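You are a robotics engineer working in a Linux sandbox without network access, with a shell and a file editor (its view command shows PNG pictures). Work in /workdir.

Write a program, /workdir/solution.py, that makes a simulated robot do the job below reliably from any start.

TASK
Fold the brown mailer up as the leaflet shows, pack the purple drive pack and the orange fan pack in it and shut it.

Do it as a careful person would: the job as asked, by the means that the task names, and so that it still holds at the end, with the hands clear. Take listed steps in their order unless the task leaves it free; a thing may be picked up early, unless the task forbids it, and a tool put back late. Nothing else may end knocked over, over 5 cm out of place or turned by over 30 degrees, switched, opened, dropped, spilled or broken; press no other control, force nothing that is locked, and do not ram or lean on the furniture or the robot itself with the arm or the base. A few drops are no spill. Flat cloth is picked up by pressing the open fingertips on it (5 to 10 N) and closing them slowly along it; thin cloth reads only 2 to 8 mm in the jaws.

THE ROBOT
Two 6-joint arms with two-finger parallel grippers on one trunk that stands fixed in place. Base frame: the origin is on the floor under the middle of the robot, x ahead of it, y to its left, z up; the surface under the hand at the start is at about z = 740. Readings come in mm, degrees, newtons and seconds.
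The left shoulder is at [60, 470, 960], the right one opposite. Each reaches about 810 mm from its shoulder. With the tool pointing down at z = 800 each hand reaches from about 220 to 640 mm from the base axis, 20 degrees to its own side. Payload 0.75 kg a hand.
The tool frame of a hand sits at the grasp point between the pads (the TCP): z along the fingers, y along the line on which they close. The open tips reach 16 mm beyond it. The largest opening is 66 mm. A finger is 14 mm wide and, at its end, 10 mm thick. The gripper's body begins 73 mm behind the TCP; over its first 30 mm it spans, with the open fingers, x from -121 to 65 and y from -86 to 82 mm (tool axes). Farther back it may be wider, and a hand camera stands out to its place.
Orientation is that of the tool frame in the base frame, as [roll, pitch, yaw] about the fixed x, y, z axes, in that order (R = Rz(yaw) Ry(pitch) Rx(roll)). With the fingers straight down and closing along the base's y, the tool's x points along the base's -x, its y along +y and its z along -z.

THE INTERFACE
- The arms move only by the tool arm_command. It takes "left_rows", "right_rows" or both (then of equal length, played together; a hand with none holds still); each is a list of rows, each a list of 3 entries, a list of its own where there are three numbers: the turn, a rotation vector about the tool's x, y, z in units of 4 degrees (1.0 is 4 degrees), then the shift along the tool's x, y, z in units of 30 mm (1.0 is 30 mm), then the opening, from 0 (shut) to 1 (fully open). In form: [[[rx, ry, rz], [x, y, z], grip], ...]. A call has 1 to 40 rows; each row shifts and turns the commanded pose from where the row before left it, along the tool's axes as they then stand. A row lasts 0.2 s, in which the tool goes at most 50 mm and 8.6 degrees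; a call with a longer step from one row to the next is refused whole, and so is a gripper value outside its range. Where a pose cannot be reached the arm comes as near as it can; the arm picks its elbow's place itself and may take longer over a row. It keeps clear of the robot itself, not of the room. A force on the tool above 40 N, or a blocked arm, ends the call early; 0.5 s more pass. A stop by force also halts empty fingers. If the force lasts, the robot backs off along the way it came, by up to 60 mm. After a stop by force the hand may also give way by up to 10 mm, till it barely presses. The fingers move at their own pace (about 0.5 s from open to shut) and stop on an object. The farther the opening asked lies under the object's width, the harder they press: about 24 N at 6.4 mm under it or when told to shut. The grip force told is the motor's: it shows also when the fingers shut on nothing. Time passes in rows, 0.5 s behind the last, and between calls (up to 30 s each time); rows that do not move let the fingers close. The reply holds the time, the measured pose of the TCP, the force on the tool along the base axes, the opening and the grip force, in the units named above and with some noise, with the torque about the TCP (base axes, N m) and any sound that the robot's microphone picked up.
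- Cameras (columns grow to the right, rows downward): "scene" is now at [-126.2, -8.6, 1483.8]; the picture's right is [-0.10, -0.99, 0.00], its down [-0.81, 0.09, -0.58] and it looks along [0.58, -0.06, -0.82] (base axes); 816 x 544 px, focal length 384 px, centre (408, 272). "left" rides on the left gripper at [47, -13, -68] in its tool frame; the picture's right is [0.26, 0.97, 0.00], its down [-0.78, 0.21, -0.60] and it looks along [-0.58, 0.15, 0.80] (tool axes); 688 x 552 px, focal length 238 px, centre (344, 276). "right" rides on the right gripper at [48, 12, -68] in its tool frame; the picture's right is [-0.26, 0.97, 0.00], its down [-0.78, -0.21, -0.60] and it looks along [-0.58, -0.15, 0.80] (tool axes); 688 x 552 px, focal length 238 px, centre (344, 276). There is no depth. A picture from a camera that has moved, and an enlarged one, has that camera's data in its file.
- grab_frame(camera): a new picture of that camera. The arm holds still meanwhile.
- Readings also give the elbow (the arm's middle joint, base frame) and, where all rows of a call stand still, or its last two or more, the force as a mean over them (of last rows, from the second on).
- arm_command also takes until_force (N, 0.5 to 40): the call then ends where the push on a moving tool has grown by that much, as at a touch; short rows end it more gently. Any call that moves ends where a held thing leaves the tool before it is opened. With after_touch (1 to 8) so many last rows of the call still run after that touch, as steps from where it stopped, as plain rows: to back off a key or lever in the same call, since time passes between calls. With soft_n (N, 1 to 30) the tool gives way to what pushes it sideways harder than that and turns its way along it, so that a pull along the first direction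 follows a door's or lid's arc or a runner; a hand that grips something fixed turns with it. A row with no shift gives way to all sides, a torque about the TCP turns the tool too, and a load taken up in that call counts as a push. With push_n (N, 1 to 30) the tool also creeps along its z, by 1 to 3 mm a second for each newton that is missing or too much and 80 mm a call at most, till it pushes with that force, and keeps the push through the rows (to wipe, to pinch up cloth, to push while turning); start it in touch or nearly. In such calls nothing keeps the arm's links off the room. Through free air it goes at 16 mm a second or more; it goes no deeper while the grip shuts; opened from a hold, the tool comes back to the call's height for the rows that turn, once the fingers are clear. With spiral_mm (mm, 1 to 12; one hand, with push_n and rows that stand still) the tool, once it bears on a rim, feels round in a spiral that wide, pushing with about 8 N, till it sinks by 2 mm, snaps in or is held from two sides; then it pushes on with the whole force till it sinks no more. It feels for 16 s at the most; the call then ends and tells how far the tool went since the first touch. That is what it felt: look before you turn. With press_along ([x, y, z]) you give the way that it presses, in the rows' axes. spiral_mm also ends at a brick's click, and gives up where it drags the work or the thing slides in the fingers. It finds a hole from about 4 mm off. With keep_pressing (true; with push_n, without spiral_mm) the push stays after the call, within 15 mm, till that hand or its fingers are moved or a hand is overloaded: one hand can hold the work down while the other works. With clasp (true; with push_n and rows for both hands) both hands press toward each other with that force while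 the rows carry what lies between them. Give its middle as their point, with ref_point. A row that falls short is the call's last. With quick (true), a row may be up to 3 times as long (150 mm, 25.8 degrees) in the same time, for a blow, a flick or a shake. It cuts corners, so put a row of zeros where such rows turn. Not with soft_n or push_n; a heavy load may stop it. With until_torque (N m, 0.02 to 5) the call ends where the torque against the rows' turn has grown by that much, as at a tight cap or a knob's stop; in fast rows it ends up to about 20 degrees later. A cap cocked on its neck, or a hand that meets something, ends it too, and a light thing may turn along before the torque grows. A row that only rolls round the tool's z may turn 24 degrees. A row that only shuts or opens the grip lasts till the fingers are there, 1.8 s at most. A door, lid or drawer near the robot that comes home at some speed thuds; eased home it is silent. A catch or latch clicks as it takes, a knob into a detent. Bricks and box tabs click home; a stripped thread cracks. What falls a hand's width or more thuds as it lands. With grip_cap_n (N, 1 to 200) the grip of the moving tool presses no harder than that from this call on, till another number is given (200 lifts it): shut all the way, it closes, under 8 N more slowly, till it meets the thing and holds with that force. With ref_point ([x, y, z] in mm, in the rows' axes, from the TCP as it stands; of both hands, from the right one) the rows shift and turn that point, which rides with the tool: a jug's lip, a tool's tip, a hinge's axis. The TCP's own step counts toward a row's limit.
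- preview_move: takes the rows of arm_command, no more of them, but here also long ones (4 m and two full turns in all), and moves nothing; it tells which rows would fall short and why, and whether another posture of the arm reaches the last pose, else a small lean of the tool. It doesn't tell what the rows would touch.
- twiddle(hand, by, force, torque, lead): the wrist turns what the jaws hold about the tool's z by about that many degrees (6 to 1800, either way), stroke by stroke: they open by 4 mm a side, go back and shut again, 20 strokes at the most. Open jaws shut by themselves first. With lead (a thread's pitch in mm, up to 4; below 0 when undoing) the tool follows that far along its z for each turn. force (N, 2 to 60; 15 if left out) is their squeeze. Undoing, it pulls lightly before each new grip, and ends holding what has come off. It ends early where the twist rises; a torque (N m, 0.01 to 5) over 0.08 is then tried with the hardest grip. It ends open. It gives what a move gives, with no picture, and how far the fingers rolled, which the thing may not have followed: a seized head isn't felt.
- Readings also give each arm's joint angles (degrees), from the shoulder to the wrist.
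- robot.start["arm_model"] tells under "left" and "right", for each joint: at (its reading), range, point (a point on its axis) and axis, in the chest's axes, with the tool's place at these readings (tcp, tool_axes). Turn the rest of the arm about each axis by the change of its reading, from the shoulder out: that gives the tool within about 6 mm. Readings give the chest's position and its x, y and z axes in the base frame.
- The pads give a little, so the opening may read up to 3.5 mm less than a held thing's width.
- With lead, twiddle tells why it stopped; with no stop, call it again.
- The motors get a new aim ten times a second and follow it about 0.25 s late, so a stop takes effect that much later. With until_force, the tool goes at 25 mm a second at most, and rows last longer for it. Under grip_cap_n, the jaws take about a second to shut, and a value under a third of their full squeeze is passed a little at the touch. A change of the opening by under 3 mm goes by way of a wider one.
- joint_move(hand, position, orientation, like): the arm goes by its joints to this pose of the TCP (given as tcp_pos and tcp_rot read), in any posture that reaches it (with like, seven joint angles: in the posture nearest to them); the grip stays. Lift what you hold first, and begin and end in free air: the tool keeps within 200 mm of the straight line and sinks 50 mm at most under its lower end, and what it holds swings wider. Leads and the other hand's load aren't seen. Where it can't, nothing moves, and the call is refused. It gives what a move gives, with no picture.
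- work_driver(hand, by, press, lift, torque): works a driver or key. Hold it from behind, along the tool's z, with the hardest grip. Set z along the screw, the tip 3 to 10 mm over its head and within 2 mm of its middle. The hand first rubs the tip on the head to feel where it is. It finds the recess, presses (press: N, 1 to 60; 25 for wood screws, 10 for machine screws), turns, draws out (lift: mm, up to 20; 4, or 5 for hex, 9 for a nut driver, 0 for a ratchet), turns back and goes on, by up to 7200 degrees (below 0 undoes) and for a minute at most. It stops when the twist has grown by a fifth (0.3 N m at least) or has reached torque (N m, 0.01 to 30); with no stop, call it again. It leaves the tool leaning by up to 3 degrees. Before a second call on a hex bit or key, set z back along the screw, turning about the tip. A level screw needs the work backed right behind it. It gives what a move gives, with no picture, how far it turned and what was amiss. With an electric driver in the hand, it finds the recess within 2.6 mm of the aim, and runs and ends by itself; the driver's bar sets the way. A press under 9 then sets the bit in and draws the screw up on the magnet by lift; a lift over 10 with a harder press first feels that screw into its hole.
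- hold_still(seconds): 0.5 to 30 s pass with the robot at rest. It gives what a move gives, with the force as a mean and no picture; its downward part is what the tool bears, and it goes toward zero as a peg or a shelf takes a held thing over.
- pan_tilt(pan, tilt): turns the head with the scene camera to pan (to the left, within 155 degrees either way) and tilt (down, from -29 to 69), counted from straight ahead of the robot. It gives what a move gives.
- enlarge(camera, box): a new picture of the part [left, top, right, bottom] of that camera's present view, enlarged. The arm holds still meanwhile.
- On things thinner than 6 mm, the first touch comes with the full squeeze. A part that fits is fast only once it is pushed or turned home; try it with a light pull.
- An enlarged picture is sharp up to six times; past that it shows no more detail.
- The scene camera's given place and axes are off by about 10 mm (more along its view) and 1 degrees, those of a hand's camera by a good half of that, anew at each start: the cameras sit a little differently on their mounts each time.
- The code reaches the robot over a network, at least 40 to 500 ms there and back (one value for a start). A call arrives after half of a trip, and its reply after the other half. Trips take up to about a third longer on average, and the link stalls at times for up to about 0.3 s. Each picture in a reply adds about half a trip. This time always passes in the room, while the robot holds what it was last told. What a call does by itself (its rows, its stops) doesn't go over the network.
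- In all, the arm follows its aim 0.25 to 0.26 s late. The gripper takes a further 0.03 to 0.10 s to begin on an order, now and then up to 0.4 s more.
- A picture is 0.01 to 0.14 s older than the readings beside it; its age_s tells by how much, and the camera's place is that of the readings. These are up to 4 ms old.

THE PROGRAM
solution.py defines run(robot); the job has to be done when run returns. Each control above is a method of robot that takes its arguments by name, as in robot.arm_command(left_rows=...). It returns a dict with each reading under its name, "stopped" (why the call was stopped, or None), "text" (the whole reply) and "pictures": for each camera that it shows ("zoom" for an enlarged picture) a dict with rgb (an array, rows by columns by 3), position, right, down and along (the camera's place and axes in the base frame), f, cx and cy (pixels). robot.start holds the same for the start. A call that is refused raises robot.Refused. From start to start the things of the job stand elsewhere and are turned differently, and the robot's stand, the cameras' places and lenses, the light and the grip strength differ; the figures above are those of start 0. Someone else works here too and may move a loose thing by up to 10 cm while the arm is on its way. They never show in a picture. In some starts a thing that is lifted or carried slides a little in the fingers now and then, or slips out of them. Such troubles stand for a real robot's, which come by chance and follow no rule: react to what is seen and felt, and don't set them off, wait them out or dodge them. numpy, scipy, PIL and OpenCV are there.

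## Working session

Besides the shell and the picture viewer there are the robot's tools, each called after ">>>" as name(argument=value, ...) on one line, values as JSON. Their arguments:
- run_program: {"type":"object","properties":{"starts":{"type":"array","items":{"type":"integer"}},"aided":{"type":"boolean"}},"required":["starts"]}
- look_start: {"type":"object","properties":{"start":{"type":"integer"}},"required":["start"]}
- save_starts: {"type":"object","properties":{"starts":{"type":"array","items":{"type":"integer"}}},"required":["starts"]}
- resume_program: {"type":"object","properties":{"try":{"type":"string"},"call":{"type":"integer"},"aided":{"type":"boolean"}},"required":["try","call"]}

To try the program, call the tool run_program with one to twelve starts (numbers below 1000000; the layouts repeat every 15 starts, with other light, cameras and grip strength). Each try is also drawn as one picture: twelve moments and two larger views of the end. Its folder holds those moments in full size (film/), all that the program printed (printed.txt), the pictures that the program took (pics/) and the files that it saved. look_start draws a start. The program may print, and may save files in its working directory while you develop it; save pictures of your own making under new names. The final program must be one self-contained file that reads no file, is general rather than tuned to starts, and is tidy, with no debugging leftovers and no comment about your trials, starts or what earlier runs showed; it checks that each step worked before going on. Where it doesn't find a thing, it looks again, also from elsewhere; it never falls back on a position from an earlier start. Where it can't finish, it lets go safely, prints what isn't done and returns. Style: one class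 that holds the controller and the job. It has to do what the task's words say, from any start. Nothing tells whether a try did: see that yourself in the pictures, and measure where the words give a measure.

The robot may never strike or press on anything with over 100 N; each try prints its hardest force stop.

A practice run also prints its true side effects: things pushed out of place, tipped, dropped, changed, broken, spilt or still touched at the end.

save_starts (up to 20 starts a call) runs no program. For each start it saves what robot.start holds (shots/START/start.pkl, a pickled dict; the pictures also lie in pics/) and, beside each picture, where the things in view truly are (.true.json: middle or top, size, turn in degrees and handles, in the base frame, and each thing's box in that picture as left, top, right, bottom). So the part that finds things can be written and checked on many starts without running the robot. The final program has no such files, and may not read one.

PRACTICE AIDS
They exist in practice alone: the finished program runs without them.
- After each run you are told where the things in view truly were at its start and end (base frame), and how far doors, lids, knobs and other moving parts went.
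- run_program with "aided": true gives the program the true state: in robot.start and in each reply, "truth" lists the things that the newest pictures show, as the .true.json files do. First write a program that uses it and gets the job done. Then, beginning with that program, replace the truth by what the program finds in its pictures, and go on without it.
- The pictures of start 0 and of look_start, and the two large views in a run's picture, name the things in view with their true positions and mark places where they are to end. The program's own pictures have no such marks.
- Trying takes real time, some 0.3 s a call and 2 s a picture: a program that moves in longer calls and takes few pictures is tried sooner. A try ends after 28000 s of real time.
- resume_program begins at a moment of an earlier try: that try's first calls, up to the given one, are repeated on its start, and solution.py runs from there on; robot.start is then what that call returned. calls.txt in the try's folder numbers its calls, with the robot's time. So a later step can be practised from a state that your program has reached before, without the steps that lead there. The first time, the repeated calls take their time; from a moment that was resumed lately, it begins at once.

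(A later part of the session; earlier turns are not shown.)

View /tmp/m.png

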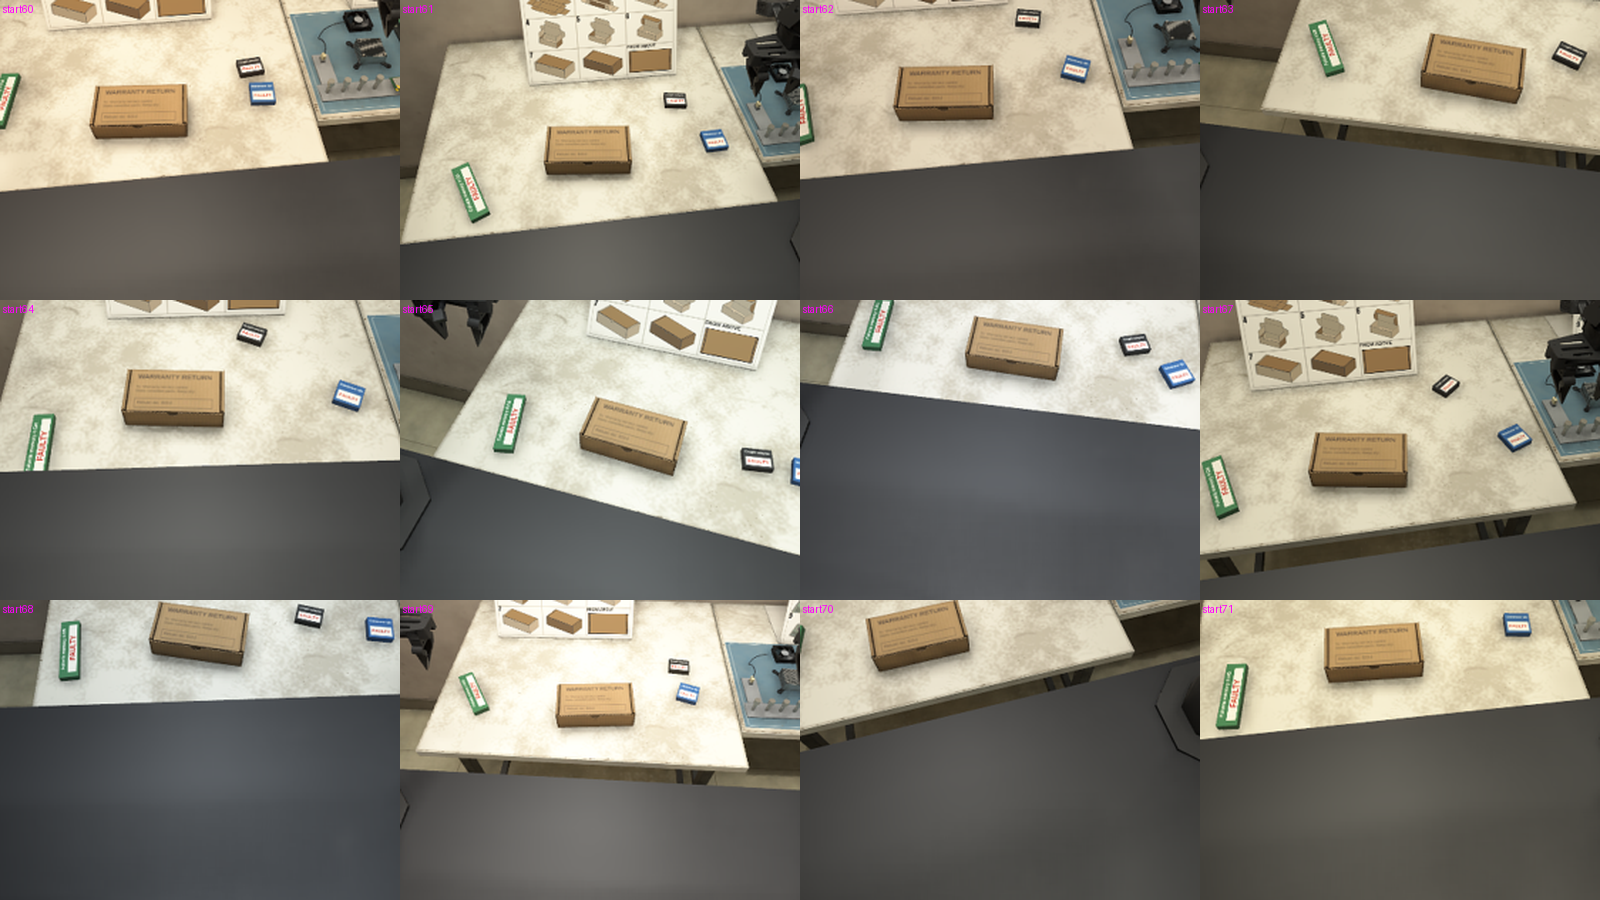

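View /workdir/runs/060_start65/film.png

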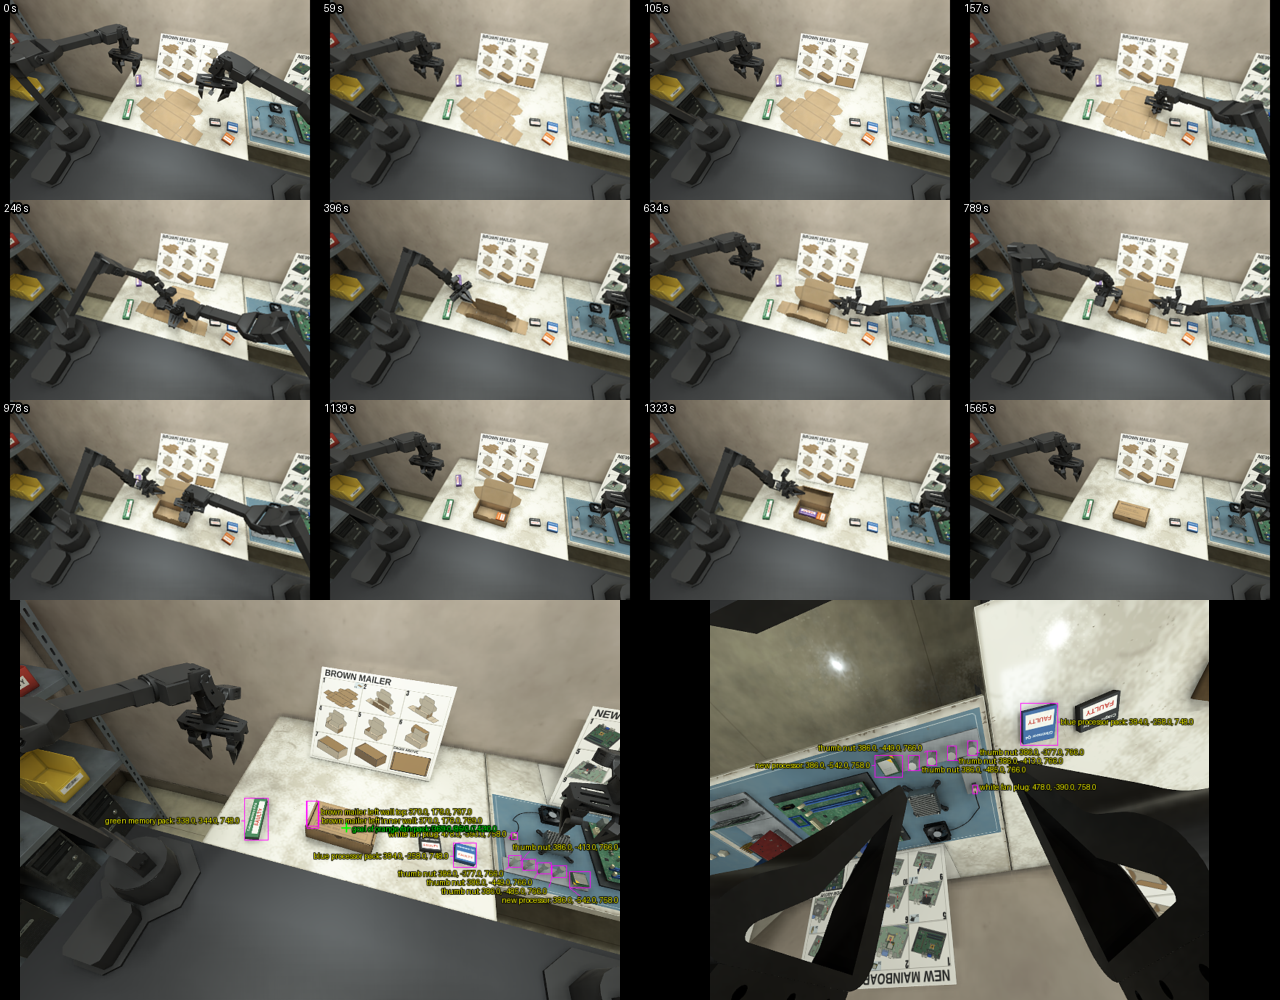

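```bash
cd /workdir; sed -n 1,560p solution.py
```

```text
"""Fold a roll-end mailer from its flat blank, pack two packs in it and shut it.

Places are in the mailer's frame unless said otherwise: the origin lies on the table under the middle of its
floor, u points to the lid, v to the left and z up. A hand's place is that of its fingertips. Units: mm, degrees, N.
"""
import re
from contextlib import suppress

import cv2
import numpy as np
from scipy.optimize import least_squares
from scipy.spatial.transform import Rotation

HANDS = ('left', 'right')
SIDE = {'left': 1, 'right': -1}
OTHER = {'left': 'right', 'right': 'left'}
TABLE = 740.0
TIP = 16.0
WRIST = 199.8
JAWS = 66.0
U, V, Z = np.eye(3)
CELL = 3.0
BENCH_X, BENCH_Y = np.arange(150, 780, CELL), np.arange(-540, 540, CELL)
PACKS = {'orange': (50.0, 50.0, 17.0), 'purple': (105.0, 38.0, 16.0)}
STOWED = {'orange': -52.5, 'purple': 25.0}
TRUNK_X, TRUNK_Z = 183.0, 850.0

# Joints from the shoulder out: limits, and how far the motors' aim must lead for weight, friction and each N m.
# The second rows count for each metre that the wrist stands out from the shoulder.
LOW = np.array([-174, -103, 3, -174, -104, -174.0])
HIGH = np.array([174, 69, 177, 174, 125, 174.0])
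SAG = np.array([[0, 0, -0.38, 0, 0, 0], [0, -2.9, 0, 0, 0, 0]])
FRICTION = np.array([[0.18, 0.47, 0.45, 0.2, 0.28, 0.22], [0, 1.3, 0, 0, 0, 0]])
GIVE = np.array([0.2, 0.28, 0.23, 1.1, 0.5, 1.1])

# Where each unknown lies in the estimator's state.
POSE, FOLDS, HEAD = slice(0, 3), slice(3, 19), slice(19, 25)
OFFSET = {'left': slice(25, 31), 'right': slice(31, 37)}
PLAY = {'left': slice(37, 43), 'right': slice(43, 49)}
MOUNT = {'left': slice(49, 55), 'right': slice(55, 61)}


def vec(*values):
    return np.array(values, float)


def sin(a):
    return np.sin(np.radians(a))


def cos(a):
    return np.cos(np.radians(a))


def turn(axis, angle=None):
    """Rotation about an axis, or by a rotation vector."""
    return Rotation.from_rotvec(np.multiply(axis, 1.0 if angle is None else angle), degrees=True).as_matrix()


def rotvec(rotation):
    return Rotation.from_matrix(rotation).as_rotvec(degrees=True)


def down(azimuth, tilt, roll=0):
    """Fingers down, their tips swung toward the azimuth; at roll 0 they close level, with the camera below."""
    return turn(Z, azimuth) @ turn(V, 180 - tilt) @ turn(Z, roll)


def across(hand, lean, tilt):
    """Fingers down and closing along v, with the hand leaning out to its side and tilted toward the robot."""
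    return turn(U, -SIDE[hand] * lean) @ down(0, tilt, 180)


def blank():
    """The panels as they lie flat: parent, the way that each points, and its outline from hinge end to hinge end."""
    def both(half):
        return half + [(u, -v) for u, v in half[::-1]]

    panels = {
        'floor': (None, U, both([(-48.5, 95.7), (48.5, 95.7)])),
        'front': ('floor', -U, both([(-48.5, 93.5), (-104.3, 93.5), (-104.3, 11), (-96.5, 7.8), (-93.3, 0.1)])),
        'back': ('floor', U, both([(48.5, 93.5), (104.4, 93.5)])),
        'lid': ('back', U, both([(104.4, 87.5), (199.1, 87.5)])),
        'tuck': ('lid', U, both([(199.1, 83), (229, 83), (237.3, 81.4), (244.2, 76.8), (248.7, 69.8), (250.3, 61.5)]))}
    ear = [(50.3, 93.5), (50.3, 133.8), (54, 137.3), (86, 137.3), (101, 112.2), (102.8, 93.5)]
    for hand, s in SIDE.items():
        for name, parent, outline in (
                ('front ear', 'front', [(-u, v) for u, v in ear]),
                ('back ear', 'back', ear),
                ('outer', 'floor', [(-49.1, 95.7), (-49.1, 151.7), (49.1, 151.7), (49.1, 95.7)]),
                ('top', hand + ' outer', [(-46.2, 151.7), (-46, 156.4), (46, 156.4), (46.2, 151.7)]),
                ('inner', hand + ' top', [(-46, 156.4), (-43.1, 210.4), (-10, 210.4), (-8.5, 212.3), (8.5, 212.3),
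                                          (10, 210.4), (43.1, 210.4), (46, 156.4)]),
                ('wing', 'lid', [(106, 87.5), (109, 98.5), (116, 110), (127, 121.3), (146, 134.4), (177.5, 134.4),
                                 (194, 87.5)])):
            panels[f'{hand} {name}'] = (parent, s * V, [(u, s * v) for u, v in outline])
    return panels


class Failed(Exception):
    """A step that did not work."""


class MailerJob:
    """Sees, moves and does the job."""

    def __init__(self, robot):
        self.robot = robot
        self.reading = dict(robot.start)
        self.random = np.random.default_rng(0)
        self.sent, self.aim, self.load, self.grip, self.packs = {}, {}, {}, {}, {}
        self.held, self.trim = dict.fromkeys(HANDS), dict.fromkeys(HANDS, 0.0)
        self.holder, self.clicks, self.effort = None, 0, 0
        self.build_model()
        self.start_estimate()
        self.take_readings()
        for hand in HANDS:
            self.grip[hand] = min(self.reading[hand + '_gripper_width'], JAWS)

    # ---------------------------------------------------------------- arm geometry

    @staticmethod
    def forward(hand, q):
        """TCP, tool axes, and a point and an axis of each joint, in the base frame."""
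        s = SIDE[hand]
        p, R, points, axes = vec(60, 470 * s, 960), np.eye(3), [], []
        for axis, angle, link in ((-s * Z, q[0], (0, 0, 0)), (V, q[1], (59.55, 0, 300)), (V, q[2] - 90, (300, 0, 0)),
                                  (-s * U, q[3], (0, 0, 0)), (V, q[4], (0, 0, 0)), (-s * U, q[5], (WRIST, 0, 0))):
            points.append(p)
            axes.append(R @ axis)
            R = R @ turn(axis, angle)
            p = p + R @ link
        return p, np.c_[-R[:, 2], R[:, 1], R[:, 0]], np.array(points), np.array(axes)

    @staticmethod
    def inverse(hand, p, R):
        """Joint angles for a pose of the TCP, or None beyond the reach."""
        s = SIDE[hand]
        w = p - WRIST * R[:, 2] - (60, 470 * s, 960)
        d, upper, fore = np.linalg.norm(w), np.hypot(59.55, 300), 300
        if d >= upper + fore:
            return None
        waist, rise, a, b = np.degrees([np.arctan2(w[1], w[0]), np.arcsin(w[2] / d),
                                        np.arccos((upper ** 2 + d * d - fore ** 2) / (2 * upper * d)),
                                        np.arccos((fore ** 2 + d * d - upper ** 2) / (2 * fore * d))])
        shoulder = 90 - rise - a - np.degrees(np.arctan2(59.55, 300))
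        wrist = (turn(Z, waist) @ turn(V, b - rise)).T @ np.c_[R[:, 2], R[:, 1], -R[:, 0]]
        e = Rotation.from_matrix(wrist).as_euler('XYX', degrees=True)
        return vec(-s * waist, shoulder, b - rise + 90 - shoulder, -s * e[0], e[1], -s * e[2])

    def read_pose(self, hand):
        return vec(*self.reading[hand + '_tcp_pos']), Rotation.from_euler('xyz', self.reading[hand + '_tcp_rot'], degrees=True).as_matrix()

    def joints(self, hand):
        return self.inverse(hand, *self.read_pose(hand))

    # ---------------------------------------------------------------- the mailer's model

    def build_model(self):
        """Hinges, convex outlines, and points along all edges and creases."""
        self.panels = blank()
        self.names = list(self.panels)
        self.hinges, self.hulls, rows = [], [], []
        self.carries = np.eye(len(self.names), dtype=bool)
        outlines = [np.float32(panel[2]) for panel in self.panels.values()]
        for k, (parent, way, _) in enumerate(self.panels.values()):
            line = outlines[k]
            self.hinges.append((vec(*line[0], 1), np.cross(way, Z)))
            if parent:
                self.carries[:, k] |= self.carries[:, self.names.index(parent)]
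            hull = cv2.convexHull(line)[:, 0].astype(float)
            along = np.roll(hull, -1, 0) - hull
            normals = np.c_[along[:, 1], -along[:, 0]] / np.linalg.norm(along, axis=1)[:, None]
            self.hulls.append((normals, (normals * hull).sum(1)))
            sense = np.sign(cv2.contourArea(line, oriented=True))
            for i, (a, b) in enumerate(zip(line, np.roll(line, -1, 0))):
                length = np.linalg.norm(b - a)
                tangent = sense * (b - a) / length
                n = int(length / 4)
                for point in a + np.outer((np.arange(n) + 0.5) / max(n, 1), b - a):
                    crease = i == len(line) - 1
                    shared = any(cv2.pointPolygonTest(o, point.tolist(), True) > -0.3
                                 for j, o in enumerate(outlines) if j != k)
                    if parent and (crease or not shared):
                        rows.append((k, crease, *point, 1, *tangent, 0))
        rows = np.array(rows, float)
        self.owner, self.crease = rows[:, 0].astype(int), rows[:, 1] > 0
        self.flat, self.tangents = rows[:, 2:5], rows[:, 5:8]
        grid = np.mgrid[-105:255:10, -215:216:10, 1:2].reshape(3, -1).T
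        owner, index = np.nonzero([(grid[:, :2] @ normals.T <= limits).all(1) for normals, limits in self.hulls])
        self.skin = np.r_[self.owner[::2], owner], np.r_[self.flat[::2], grid[index]]

    def index(self, name):
        return 2 + self.names.index(name)

    def angle(self, name):
        return self.x[self.index(name)]

    def placed(self, x):
        """Rotation and shift that take each panel from the flat blank to the base frame."""
        Rs, ts = [turn(Z, x[2])], [vec(x[0], x[1], TABLE)]
        for k in range(1, len(self.names)):
            j = self.names.index(self.panels[self.names[k]][0])
            point, axis = self.hinges[k]
            R = turn(axis, x[2 + k])
            Rs.append(Rs[j] @ R)
            ts.append(ts[j] + Rs[j] @ (point - R @ point))
        return np.array(Rs), np.array(ts)

    def hits(self, Rs, ts, eye, points):
        """For each ray from the eye and each panel: how far beyond the ray's point it is met, or inf."""
        result = np.full((len(points), len(Rs)), np.inf)
        reach = np.linalg.norm(points - eye, axis=1)
        for k, (normals, limits) in enumerate(self.hulls):
            origin, rays = Rs[k].T @ (eye - ts[k]), (points - eye) @ Rs[k]
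            share = (1 - origin[2]) / (rays[:, 2] + 1e-12)
            inside = ((origin[:2] + share[:, None] * rays[:, :2]) @ normals.T <= limits + 0.7).all(1) & (share > 0)
            result[inside, k] = ((share - 1) * reach)[inside]
        return result

    def panel(self, name, folds):
        """A panel's rotation and shift in the mailer's frame, with some folds at given angles."""
        x = self.x.copy()
        x[POSE] = 0
        for fold, angle in folds.items():
            x[self.index(fold)] = angle
        Rs, ts = self.placed(x)
        k = self.names.index(name)
        return Rs[k], ts[k] - TABLE * Z

    # ---------------------------------------------------------------- seeing

    def start_estimate(self):
        """The mailer's pose and folds, and the errors of cameras and joints, are estimated together."""
        self.x, self.slack, spread = np.zeros((3, 61))
        spread[HEAD] = 8, 8, 14, 1, 1, 1
        self.mounts, self.white = {}, {}
        for hand in HANDS:
            spread[OFFSET[hand]] = 1, 1, 1, 2, 2, 2
            spread[MOUNT[hand]] = 4, 4, 7, 0.6, 0.6, 0.6
            p, R = self.read_pose(hand)
            eye, axes = self.given_camera(self.reading['pictures'][hand])
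            self.mounts[hand] = R.T @ (eye - p), R.T @ axes
        self.P = np.diag(spread ** 2)

    def doubt(self, where, spread, value=None):
        """Widen the estimate of some unknowns; with a value, start them afresh."""
        i = np.arange(len(self.x))[where]
        if value is not None:
            self.x[i] = value
            self.P[i, :] = self.P[:, i] = 0
        self.P[i, i] += np.square(spread)

    @staticmethod
    def given_camera(picture):
        axes = np.c_[picture['right'], picture['down'], picture['along']]
        return vec(*picture['position']), Rotation.from_matrix(axes).as_matrix()

    def camera(self, view, x):
        """The camera's true place and axes, and the twist by which each unknown moves it."""
        spin, shift = np.zeros((len(x), 3)), np.zeros((len(x), 3))
        name = view['camera']
        if name == 'scene':
            own, (eye, axes) = HEAD, self.given_camera(view)
        else:
            own = MOUNT[name]
            p, R, points, joints = self.forward(name, view['joints'] + x[OFFSET[name]] + x[PLAY[name]])
            eye, axes = p + R @ self.mounts[name][0], R @ self.mounts[name][1]
            spin[OFFSET[name]] = spin[PLAY[name]] = np.radians(joints)
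            shift[OFFSET[name]] = shift[PLAY[name]] = np.cross(points, np.radians(joints))
        eye = eye + axes @ x[own][:3]
        spin[own][3:] = np.radians(axes.T)
        shift[own] = np.r_[axes.T, np.cross(eye, np.radians(axes.T))]
        return eye, axes @ turn(x[own][3:]), spin, shift

    @staticmethod
    def project(view, eye, axes, points):
        local = (points - eye) @ axes
        depth = np.maximum(local[..., 2], 1)
        return view['f'] * local[..., :2] / depth[..., None] + (view['cx'] - 0.5, view['cy'] - 0.5), depth

    @staticmethod
    def sample(image, pixels):
        return cv2.remap(image, np.float32(pixels), None, cv2.INTER_LINEAR, borderMode=cv2.BORDER_CONSTANT)

    def prepare(self, picture, camera):
        """Adds the packs' outlines, and layers of brownness, log brightness and freedom from the robot and the packs."""
        view = dict(picture, camera=camera, joints=self.joints(camera) if camera in HANDS else None, blobs={})
        rgb = cv2.GaussianBlur(np.float32(picture['rgb']), (0, 0), 0.8) + 8
        light, hues = np.log(rgb.mean(2)), -np.diff(np.log(rgb), axis=2)
        hues -= self.white.setdefault(camera, np.median(hues[light > np.percentile(light, 80)], 0))
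        red, yellow = hues[..., 0], hues[..., 1]
        brown = red + yellow
        shade = np.percentile(light, 95) - light
        hidden = np.uint8((shade > 1.15) & (cv2.blur(brown, (5, 5)) < 0.25))
        hidden = cv2.morphologyEx(hidden, cv2.MORPH_OPEN, np.ones((7, 7)))
        for name, mask in (('purple', (yellow < -0.17) & (red > 0.04) & (shade < 1.9)), ('orange', (red > 0.32) & (yellow > 0.22))):
            mask = cv2.morphologyEx(np.uint8(mask), cv2.MORPH_OPEN, np.ones((2, 2)), anchor=(0, 0))
            mask = np.roll(mask, (1, 1), (0, 1))
            count, parts = cv2.connectedComponents(cv2.dilate(mask, np.ones((7, 7))))
            sizes = np.bincount((parts * mask).ravel(), minlength=count)[1:]
            view['blobs'][name] = [cv2.convexHull(cv2.findNonZero(np.uint8(parts == k + 1) * mask))[:, 0]
                                   for k in np.argsort(-sizes)[:4] if sizes[k] > 40]
            for hull in view['blobs'][name][:1]:
                cv2.fillConvexPoly(hidden, hull, 1)
        view['layers'] = np.dstack([brown, light, 1 - np.float32(cv2.dilate(hidden, np.ones((5, 5))))])
        return view

    def edges(self, view, x):
        """The model's edge points that the camera should see, and how they move in the picture with the unknowns."""
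        Rs, ts = self.placed(x)
        eye, axes, spin, shift = self.camera(view, x)
        R = Rs[self.owner]
        points = np.einsum('nij,nj->ni', R, self.flat) + ts[self.owner]
        rays = (points - eye) / np.linalg.norm(points - eye, axis=1)[:, None]
        facing = (R[:, :, 2] * rays).sum(1)
        points = points - R[:, :, 2] * np.clip(facing / 0.15, -1, 1)[:, None]
        tangents = np.einsum('nij,nj->ni', R, self.tangents)
        across = np.cross(tangents, rays)
        slant = np.linalg.norm(across, axis=1)
        across *= (np.sign((across * np.cross(tangents, R[:, :, 2])).sum(1)) / (slant + 1e-9))[:, None]
        pixels, depth = self.project(view, eye, axes, points)
        height, width = view['rgb'].shape[:2]
        keep = (depth > 25) & (slant > 0.3) & (np.abs(pixels - (width / 2, height / 2)) < (width / 2 - 4, height / 2 - 4)).all(1)
        keep &= ~self.crease | (np.abs(x[2 + self.owner]) > 30)
        keep = np.flatnonzero(keep)
        keep = keep[self.hits(Rs, ts, eye, points[keep]).min(1) > -4]
        points, pixels, depth, across, owner = points[keep], pixels[keep], depth[keep], across[keep], self.owner[keep]
        behind = self.hits(Rs, ts, eye, points + 3 * across).min(1)
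        along = self.project(view, eye, axes, points + tangents[keep])[0] - pixels
        along /= np.linalg.norm(along, axis=1)[:, None]
        normals = along[:, ::-1] * (1, -1)
        normals *= np.sign((normals * (self.project(view, eye, axes, points + across)[0] - pixels)).sum(1))[:, None]
        centred = (pixels - (view['cx'] - 0.5, view['cy'] - 0.5)) / view['f']
        slope = np.c_[normals, -(normals * centred).sum(1)] @ axes.T * (view['f'] / depth)[:, None]
        spin, shift = -spin, -shift
        shift[:2] = U, V
        pivots = np.array([ts[0]] + [Rs[k] @ self.hinges[k][0] + ts[k] for k in range(1, len(Rs))])
        spin[2:19] = np.radians([Z] + [Rs[k] @ self.hinges[k][1] for k in range(1, len(Rs))])
        shift[2:19] = np.cross(pivots, spin[2:19])
        jacobian = slope @ shift.T + np.cross(points, slope) @ spin.T
        jacobian[:, 2:19] *= self.carries[:, owner].T
        slit = (np.abs(behind) < 5) & (np.abs(x[2 + owner]) < 10) & ~self.crease[keep]
        return dict(pixels=pixels, normals=normals, along=along, jacobian=jacobian, owner=owner, keep=keep,
                    outline=np.isinf(behind), scale=view['f'] / depth, weight=slant[keep] * ~slit)

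    def strengths(self, view, edges, reach):
        """How much the picture looks like each edge, pixel by pixel across it, and where it can be seen."""
        steps = np.arange(-reach - 4, reach + 5)
        lines = edges['pixels'][:, None] + steps[:, None] * edges['normals'][:, None]
        profile = np.mean([self.sample(view['layers'], lines + k * edges['along'][:, None]) for k in (-2, 0, 2)], 0)

        def at(*offsets):
            return np.mean([profile[:, 4 + k:4 + k + 2 * reach + 1] for k in offsets], 0)

        inner, outer = at(-3, -2, -1), at(1, 2, 3)
        step = inner - outer
        free = at(-4, -2, 0, 2, 4)[..., 2] > 0.98
        outline = np.clip(step[..., 0] / 0.26, 0, 1.3) * (step[..., 0] < 0.65)
        line = np.minimum(at(-4, -3)[..., 1], at(3, 4)[..., 1]) - at(-1, 0, 1)[..., 1]
        inside = np.tanh(np.maximum(np.abs(step[..., 1]), 1.5 * line) / 0.2) * 0.9
        return np.where(edges['outline'][:, None], outline, inside) * free, free

    def support(self, view, x, slack=1.5):
        """For each panel, how much of its edge the picture bears out, and how much of it is in view."""
        edges = self.edges(view, x)
        if len(edges['owner']) < 2:
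            return np.zeros((2, len(self.names)))
        strength, free = self.strengths(view, edges, 8)
        near = np.exp(-0.5 * (np.arange(-8, 9) / (1 + slack * edges['scale'][:, None])) ** 2)
        seen = edges['weight'] * free[:, 8] * np.where(edges['outline'], 1, 0.6)
        found = np.minimum(strength * near, 1).max(1)
        return np.array([np.bincount(edges['owner'], w, len(self.names)) for w in (found * seen, seen)])

    def fit(self, view, least=0.5):
        """Updates the estimate from one picture if at least this share of the edges in view is found in it."""
        x, P = self.x.copy(), self.P
        edges = self.edges(view, x)
        if len(edges['owner']) < 15:
            return False
        x += self.search(view, edges)
        for slack in (3.0, 2.0, 1.4, 1.0, 1.0):
            edges = self.edges(view, x)
            if len(edges['owner']) < 15:
                return False
            strength, free = self.strengths(view, edges, 12)
            width = 0.8 + slack * edges['scale']
            steps = np.arange(-12, 13)
            vote = strength ** 4 * np.exp(-0.5 * (steps / width[:, None]) ** 2)
            vote *= np.abs(steps - steps[vote.argmax(1)][:, None]) <= 2
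            sure = vote.max(1) / (vote.max(1) + 0.08) * edges['weight']
            peak = strength ** 4 * (vote > 0)
            miss = (peak * steps).sum(1) / (peak.sum(1) + 1e-9)
            weight = sure / (1 + np.where(edges['outline'], 1.0, 2.5) * edges['scale']) ** 2
            H = edges['jacobian']
            gain = np.linalg.solve(np.eye(len(x)) + P @ (H.T * weight) @ H, P)
            x = self.x + gain @ (H.T * weight) @ (miss + H @ (x - self.x))
        found, seen = self.support(view, x).sum(1)
        if found < least * (seen + 4):
            return False
        self.x, self.P = x, (gain + gain.T) / 2
        return True

    def search(self, view, edges):
        """A coarse step of the unknowns that lays the edges on the picture's, by sampling the likely ones."""
        values, vectors = np.linalg.eigh(self.P)
        root = vectors * np.sqrt(np.maximum(values, 0))
        modes, sizes, back = np.linalg.svd(edges['jacobian'] @ root, full_matrices=False)
        n = max(1, min(10, int((sizes > 0.7 * np.sqrt(len(modes))).sum())))
        moves = modes[:, :n] * sizes[:n]
        reach = int(np.clip(3 * np.linalg.norm(moves, axis=1).max(), 8, 90))
        strength, free = self.strengths(view, edges, reach)
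        strength = np.float32(np.where(free, np.minimum(strength, 1), 0.25))
        weight = edges['weight'] * np.where(edges['outline'], 1, 0.5)
        mean, spread, rows = np.zeros(n), 1.3 * np.eye(n), np.arange(len(moves))
        for blur in np.geomspace(max(reach / 10, 2), 1.5, 7):
            size = 2 * int(blur) + 1
            soft = cv2.GaussianBlur(cv2.dilate(strength, np.ones((1, size))), (2 * size + 1, 1), blur / 2)
            tries = np.vstack([mean, mean + self.random.standard_normal((700, n)) @ spread])
            cells = np.clip(np.rint(tries @ moves.T).astype(int) + reach, 0, 2 * reach)
            order = np.argsort(1.5 * (tries ** 2).sum(1) - soft[rows, cells] @ weight)
            best = tries[order[:30]]
            mean = best[:10].mean(0)
            spread = 1.2 * np.linalg.cholesky(np.cov(best.T).reshape(n, n) + 1e-4 * np.eye(n)).T
        return root @ back[:n].T @ mean

    def expect(self, folds, spread=8.0, slack=3.0):
        """Starts the estimate of some folds afresh; slack is how much they may change between two looks."""
        where = [self.index(name) for name in folds]
        self.doubt(where, spread, list(folds.values()))
        self.slack[where] = slack

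    def picture(self, camera, middle=None, radius=None):
        """A new picture; of the part round a point (base frame) if one is given."""
        if middle is None:
            return self.prepare(self.call('grab_frame', camera=camera)['pictures'][camera], camera)
        whole = self.whole_scene if camera == 'scene' else self.picture(camera)
        height, width = whole['rgb'].shape[:2]
        pixel, depth = self.project(whole, *self.camera(whole, self.x)[:2], middle)
        half = min(whole['f'] * radius / depth, height / 2) * vec(width / height, 1)
        pixel = np.clip(pixel, half, (width, height) - half)
        box = [int(round(k)) for k in (*(pixel - half), *(pixel + half))]
        return self.prepare(self.call('enlarge', camera=camera, box=box)['pictures']['zoom'], camera)

    def view_of_mailer(self, camera):
        if camera in HANDS:
            self.doubt(PLAY[camera], (0.15, 0.2, 0.2, 0.3, 0.3, 0.4), 0)
            return self.picture(camera)
        origin, axes = self.frame()
        return self.picture(camera, origin + axes @ vec(60, 0, 20), 190)

    def loosen(self, scale):
        """Allows for the mailer having shifted, and its folds having given, since the last look."""
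        self.doubt(POSE, scale * vec(4, 4, 2))
        self.doubt(FOLDS, min(scale, 1.5) * self.slack[FOLDS])

    def match(self, view, angles, least=0.7):
        """Fits the estimate to a picture, in which some folds may stand at any of the given angles."""
        fitted = self.fit(view, least)
        return self.fit(view, least) if self.scan(view, angles) else fitted

    def look(self, hand, angles=None):
        """Brings the estimate up to date with a hand's camera."""
        view, before = self.view_of_mailer(hand), self.x[:2].copy()
        self.loosen(0.4)
        if self.match(view, angles):
            return True
        self.gauge()
        if np.linalg.norm(self.x[:2] - before) > 20:
            raise Failed('the mailer was not where it had been')
        return self.match(view, angles, 0.55)

    def gauge(self, goals=None):
        """Brings the estimate up to date with the head camera; folds may stand anywhere on the way to their goals."""
        angles = {name: np.arange(min(low, 0), high + 11, 7 * len(goals) - 3) for name, (low, high) in (goals or {}).items()}
        before = self.x.copy(), self.P.copy()
        with suppress(Failed):
            for scale in (1, 4, None):
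                if scale is None:
                    self.find_mailer(angles)
                view = self.view_of_mailer('scene')
                self.loosen(scale or 1)
                if self.match(view, angles, 0.6 if scale is None else 0.7):
                    return
        self.x, self.P = before
        raise Failed('the mailer does not look as it should')

    def likeness(self, view, x):
        """How well a picture bears out the model's edges and, seen from the head, that the model covers what is brown."""
        found, seen = self.support(view, x, 2.0).sum(1)
        if view['camera'] in HANDS:
            return found - 0.5 * seen
        eye, axes = self.camera(view, x)[:2]
        brown, free = view['layers'][::4, ::4, 0], view['layers'][::4, ::4, 2]
        shape = np.zeros(brown.shape, np.uint8)
        for R, t, (_, _, outline) in zip(*self.placed(x), self.panels.values()):
            pixels = self.project(view, eye, axes, np.c_[outline, np.ones(len(outline))] @ R.T + t)[0]
            cv2.fillPoly(shape, [np.int32(np.rint(np.clip(pixels, -4000, 4000) / 4))], 1)
        pixel = 4 * np.linalg.norm(self.frame()[0] - eye) / view['f']
        return found - 0.5 * seen + (np.clip((brown - 0.17) / 0.1, -1, 1) * free)[shape > 0].sum() * pixel ** 2 / 150

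    def scan(self, view, angles):
        """Tries folds at these angles, and starts them afresh where the picture bears them out clearly better."""
        if not angles:
            return False
        where = [self.index(name) for name in angles]
        tries = np.tile(self.x, (np.prod([len(k) for k in angles.values()]), 1))
        tries[:, where] = np.stack(np.meshgrid(*angles.values()), -1).reshape(-1, len(where))
        scores = np.array([self.likeness(view, x) for x in tries])
        best = tries[scores.argmax(), where]
        better = scores.max() > self.likeness(view, self.x) + 2.5 and np.abs(best - self.x[where]).max() > 4
        if better:
            self.expect(dict(zip(angles, best)), 2 + 2 * len(angles))
        return better

    def top_view(self, view, image, xs, ys, height):
        points = np.dstack([*np.meshgrid(xs, ys), np.full((len(ys), len(xs)), TABLE + height)])
        return self.sample(image, self.project(view, *self.camera(view, self.x)[:2], points)[0])

    def match_outline(self, view, yaws):
        """Lays the mailer's outline on the picture in all places and these turns; returns the best score and pose."""
        xs, ys = np.arange(-100, 950, 3.0), np.arange(-690, 690, 3.0)
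        layers = self.top_view(view, view['layers'], xs, ys, 1)
        free = layers[..., 2] > 0.9
        bench = free & (np.abs(xs - 450) < 200) & (np.abs(ys) < 330)[:, None]
        table = np.percentile(layers[..., 0][bench], 25) if bench.any() else 0
        brown = np.float32(np.clip((layers[..., 0] - table - 0.17) / 0.12, -1, 1) * free)
        eye, x, best = self.camera(view, self.x)[0], self.x.copy(), (-1, None)
        for x[2] in yaws:
            shape = np.zeros((191, 191), np.float32)
            for R, t, (_, _, outline) in zip(*self.placed(x), self.panels.values()):
                rays = np.c_[outline, np.ones(len(outline))] @ R.T + t - eye
                shadow = (eye + rays * (TABLE + 1 - eye[2]) / rays[:, 2:])[:, :2]
                cv2.fillPoly(shape, [np.int32(np.rint((shadow - x[:2]) / 3 + 95))], 1)
            shape = 2 * shape - cv2.dilate(shape, np.ones((17, 17)))
            _, score, _, (i, j) = cv2.minMaxLoc(cv2.matchTemplate(brown, shape / np.abs(shape).sum(), cv2.TM_CCORR))
            if score > best[0]:
                best = score, (xs[i + 95], ys[j + 95], x[2])
        return best

    def find_mailer(self, folds=()):
        """Searches the whole bench for the mailer, with the head turned other ways if need be."""
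        yaws = np.arange(-60, 61, 3) if self.x[FOLDS].any() else np.arange(-180, 180, 3)
        for head in (None, (0, 50), (15, 56), (-15, 56), (0, 54)):
            if head:
                self.call('pan_tilt', pan=head[0], tilt=head[1])
                self.doubt(HEAD, (1, 1, 1, 0.2, 0.2, 0.2))
            self.whole_scene = self.picture('scene')
            score, pose = self.match_outline(self.whole_scene, yaws)
            if score > 0.35:
                self.doubt(POSE, (20, 20, 4), pose)
                self.doubt([self.index(name) for name in folds], 15)
                self.fit(self.whole_scene, 0.4)
                if self.fit(self.view_of_mailer('scene'), 0.5):
                    return
        raise Failed('the mailer was not found')

    def fit_fingertips(self, view):
        """Fixes a hand camera on its mount by the upper corners of the open fingertips."""
        hand = view['camera']
```

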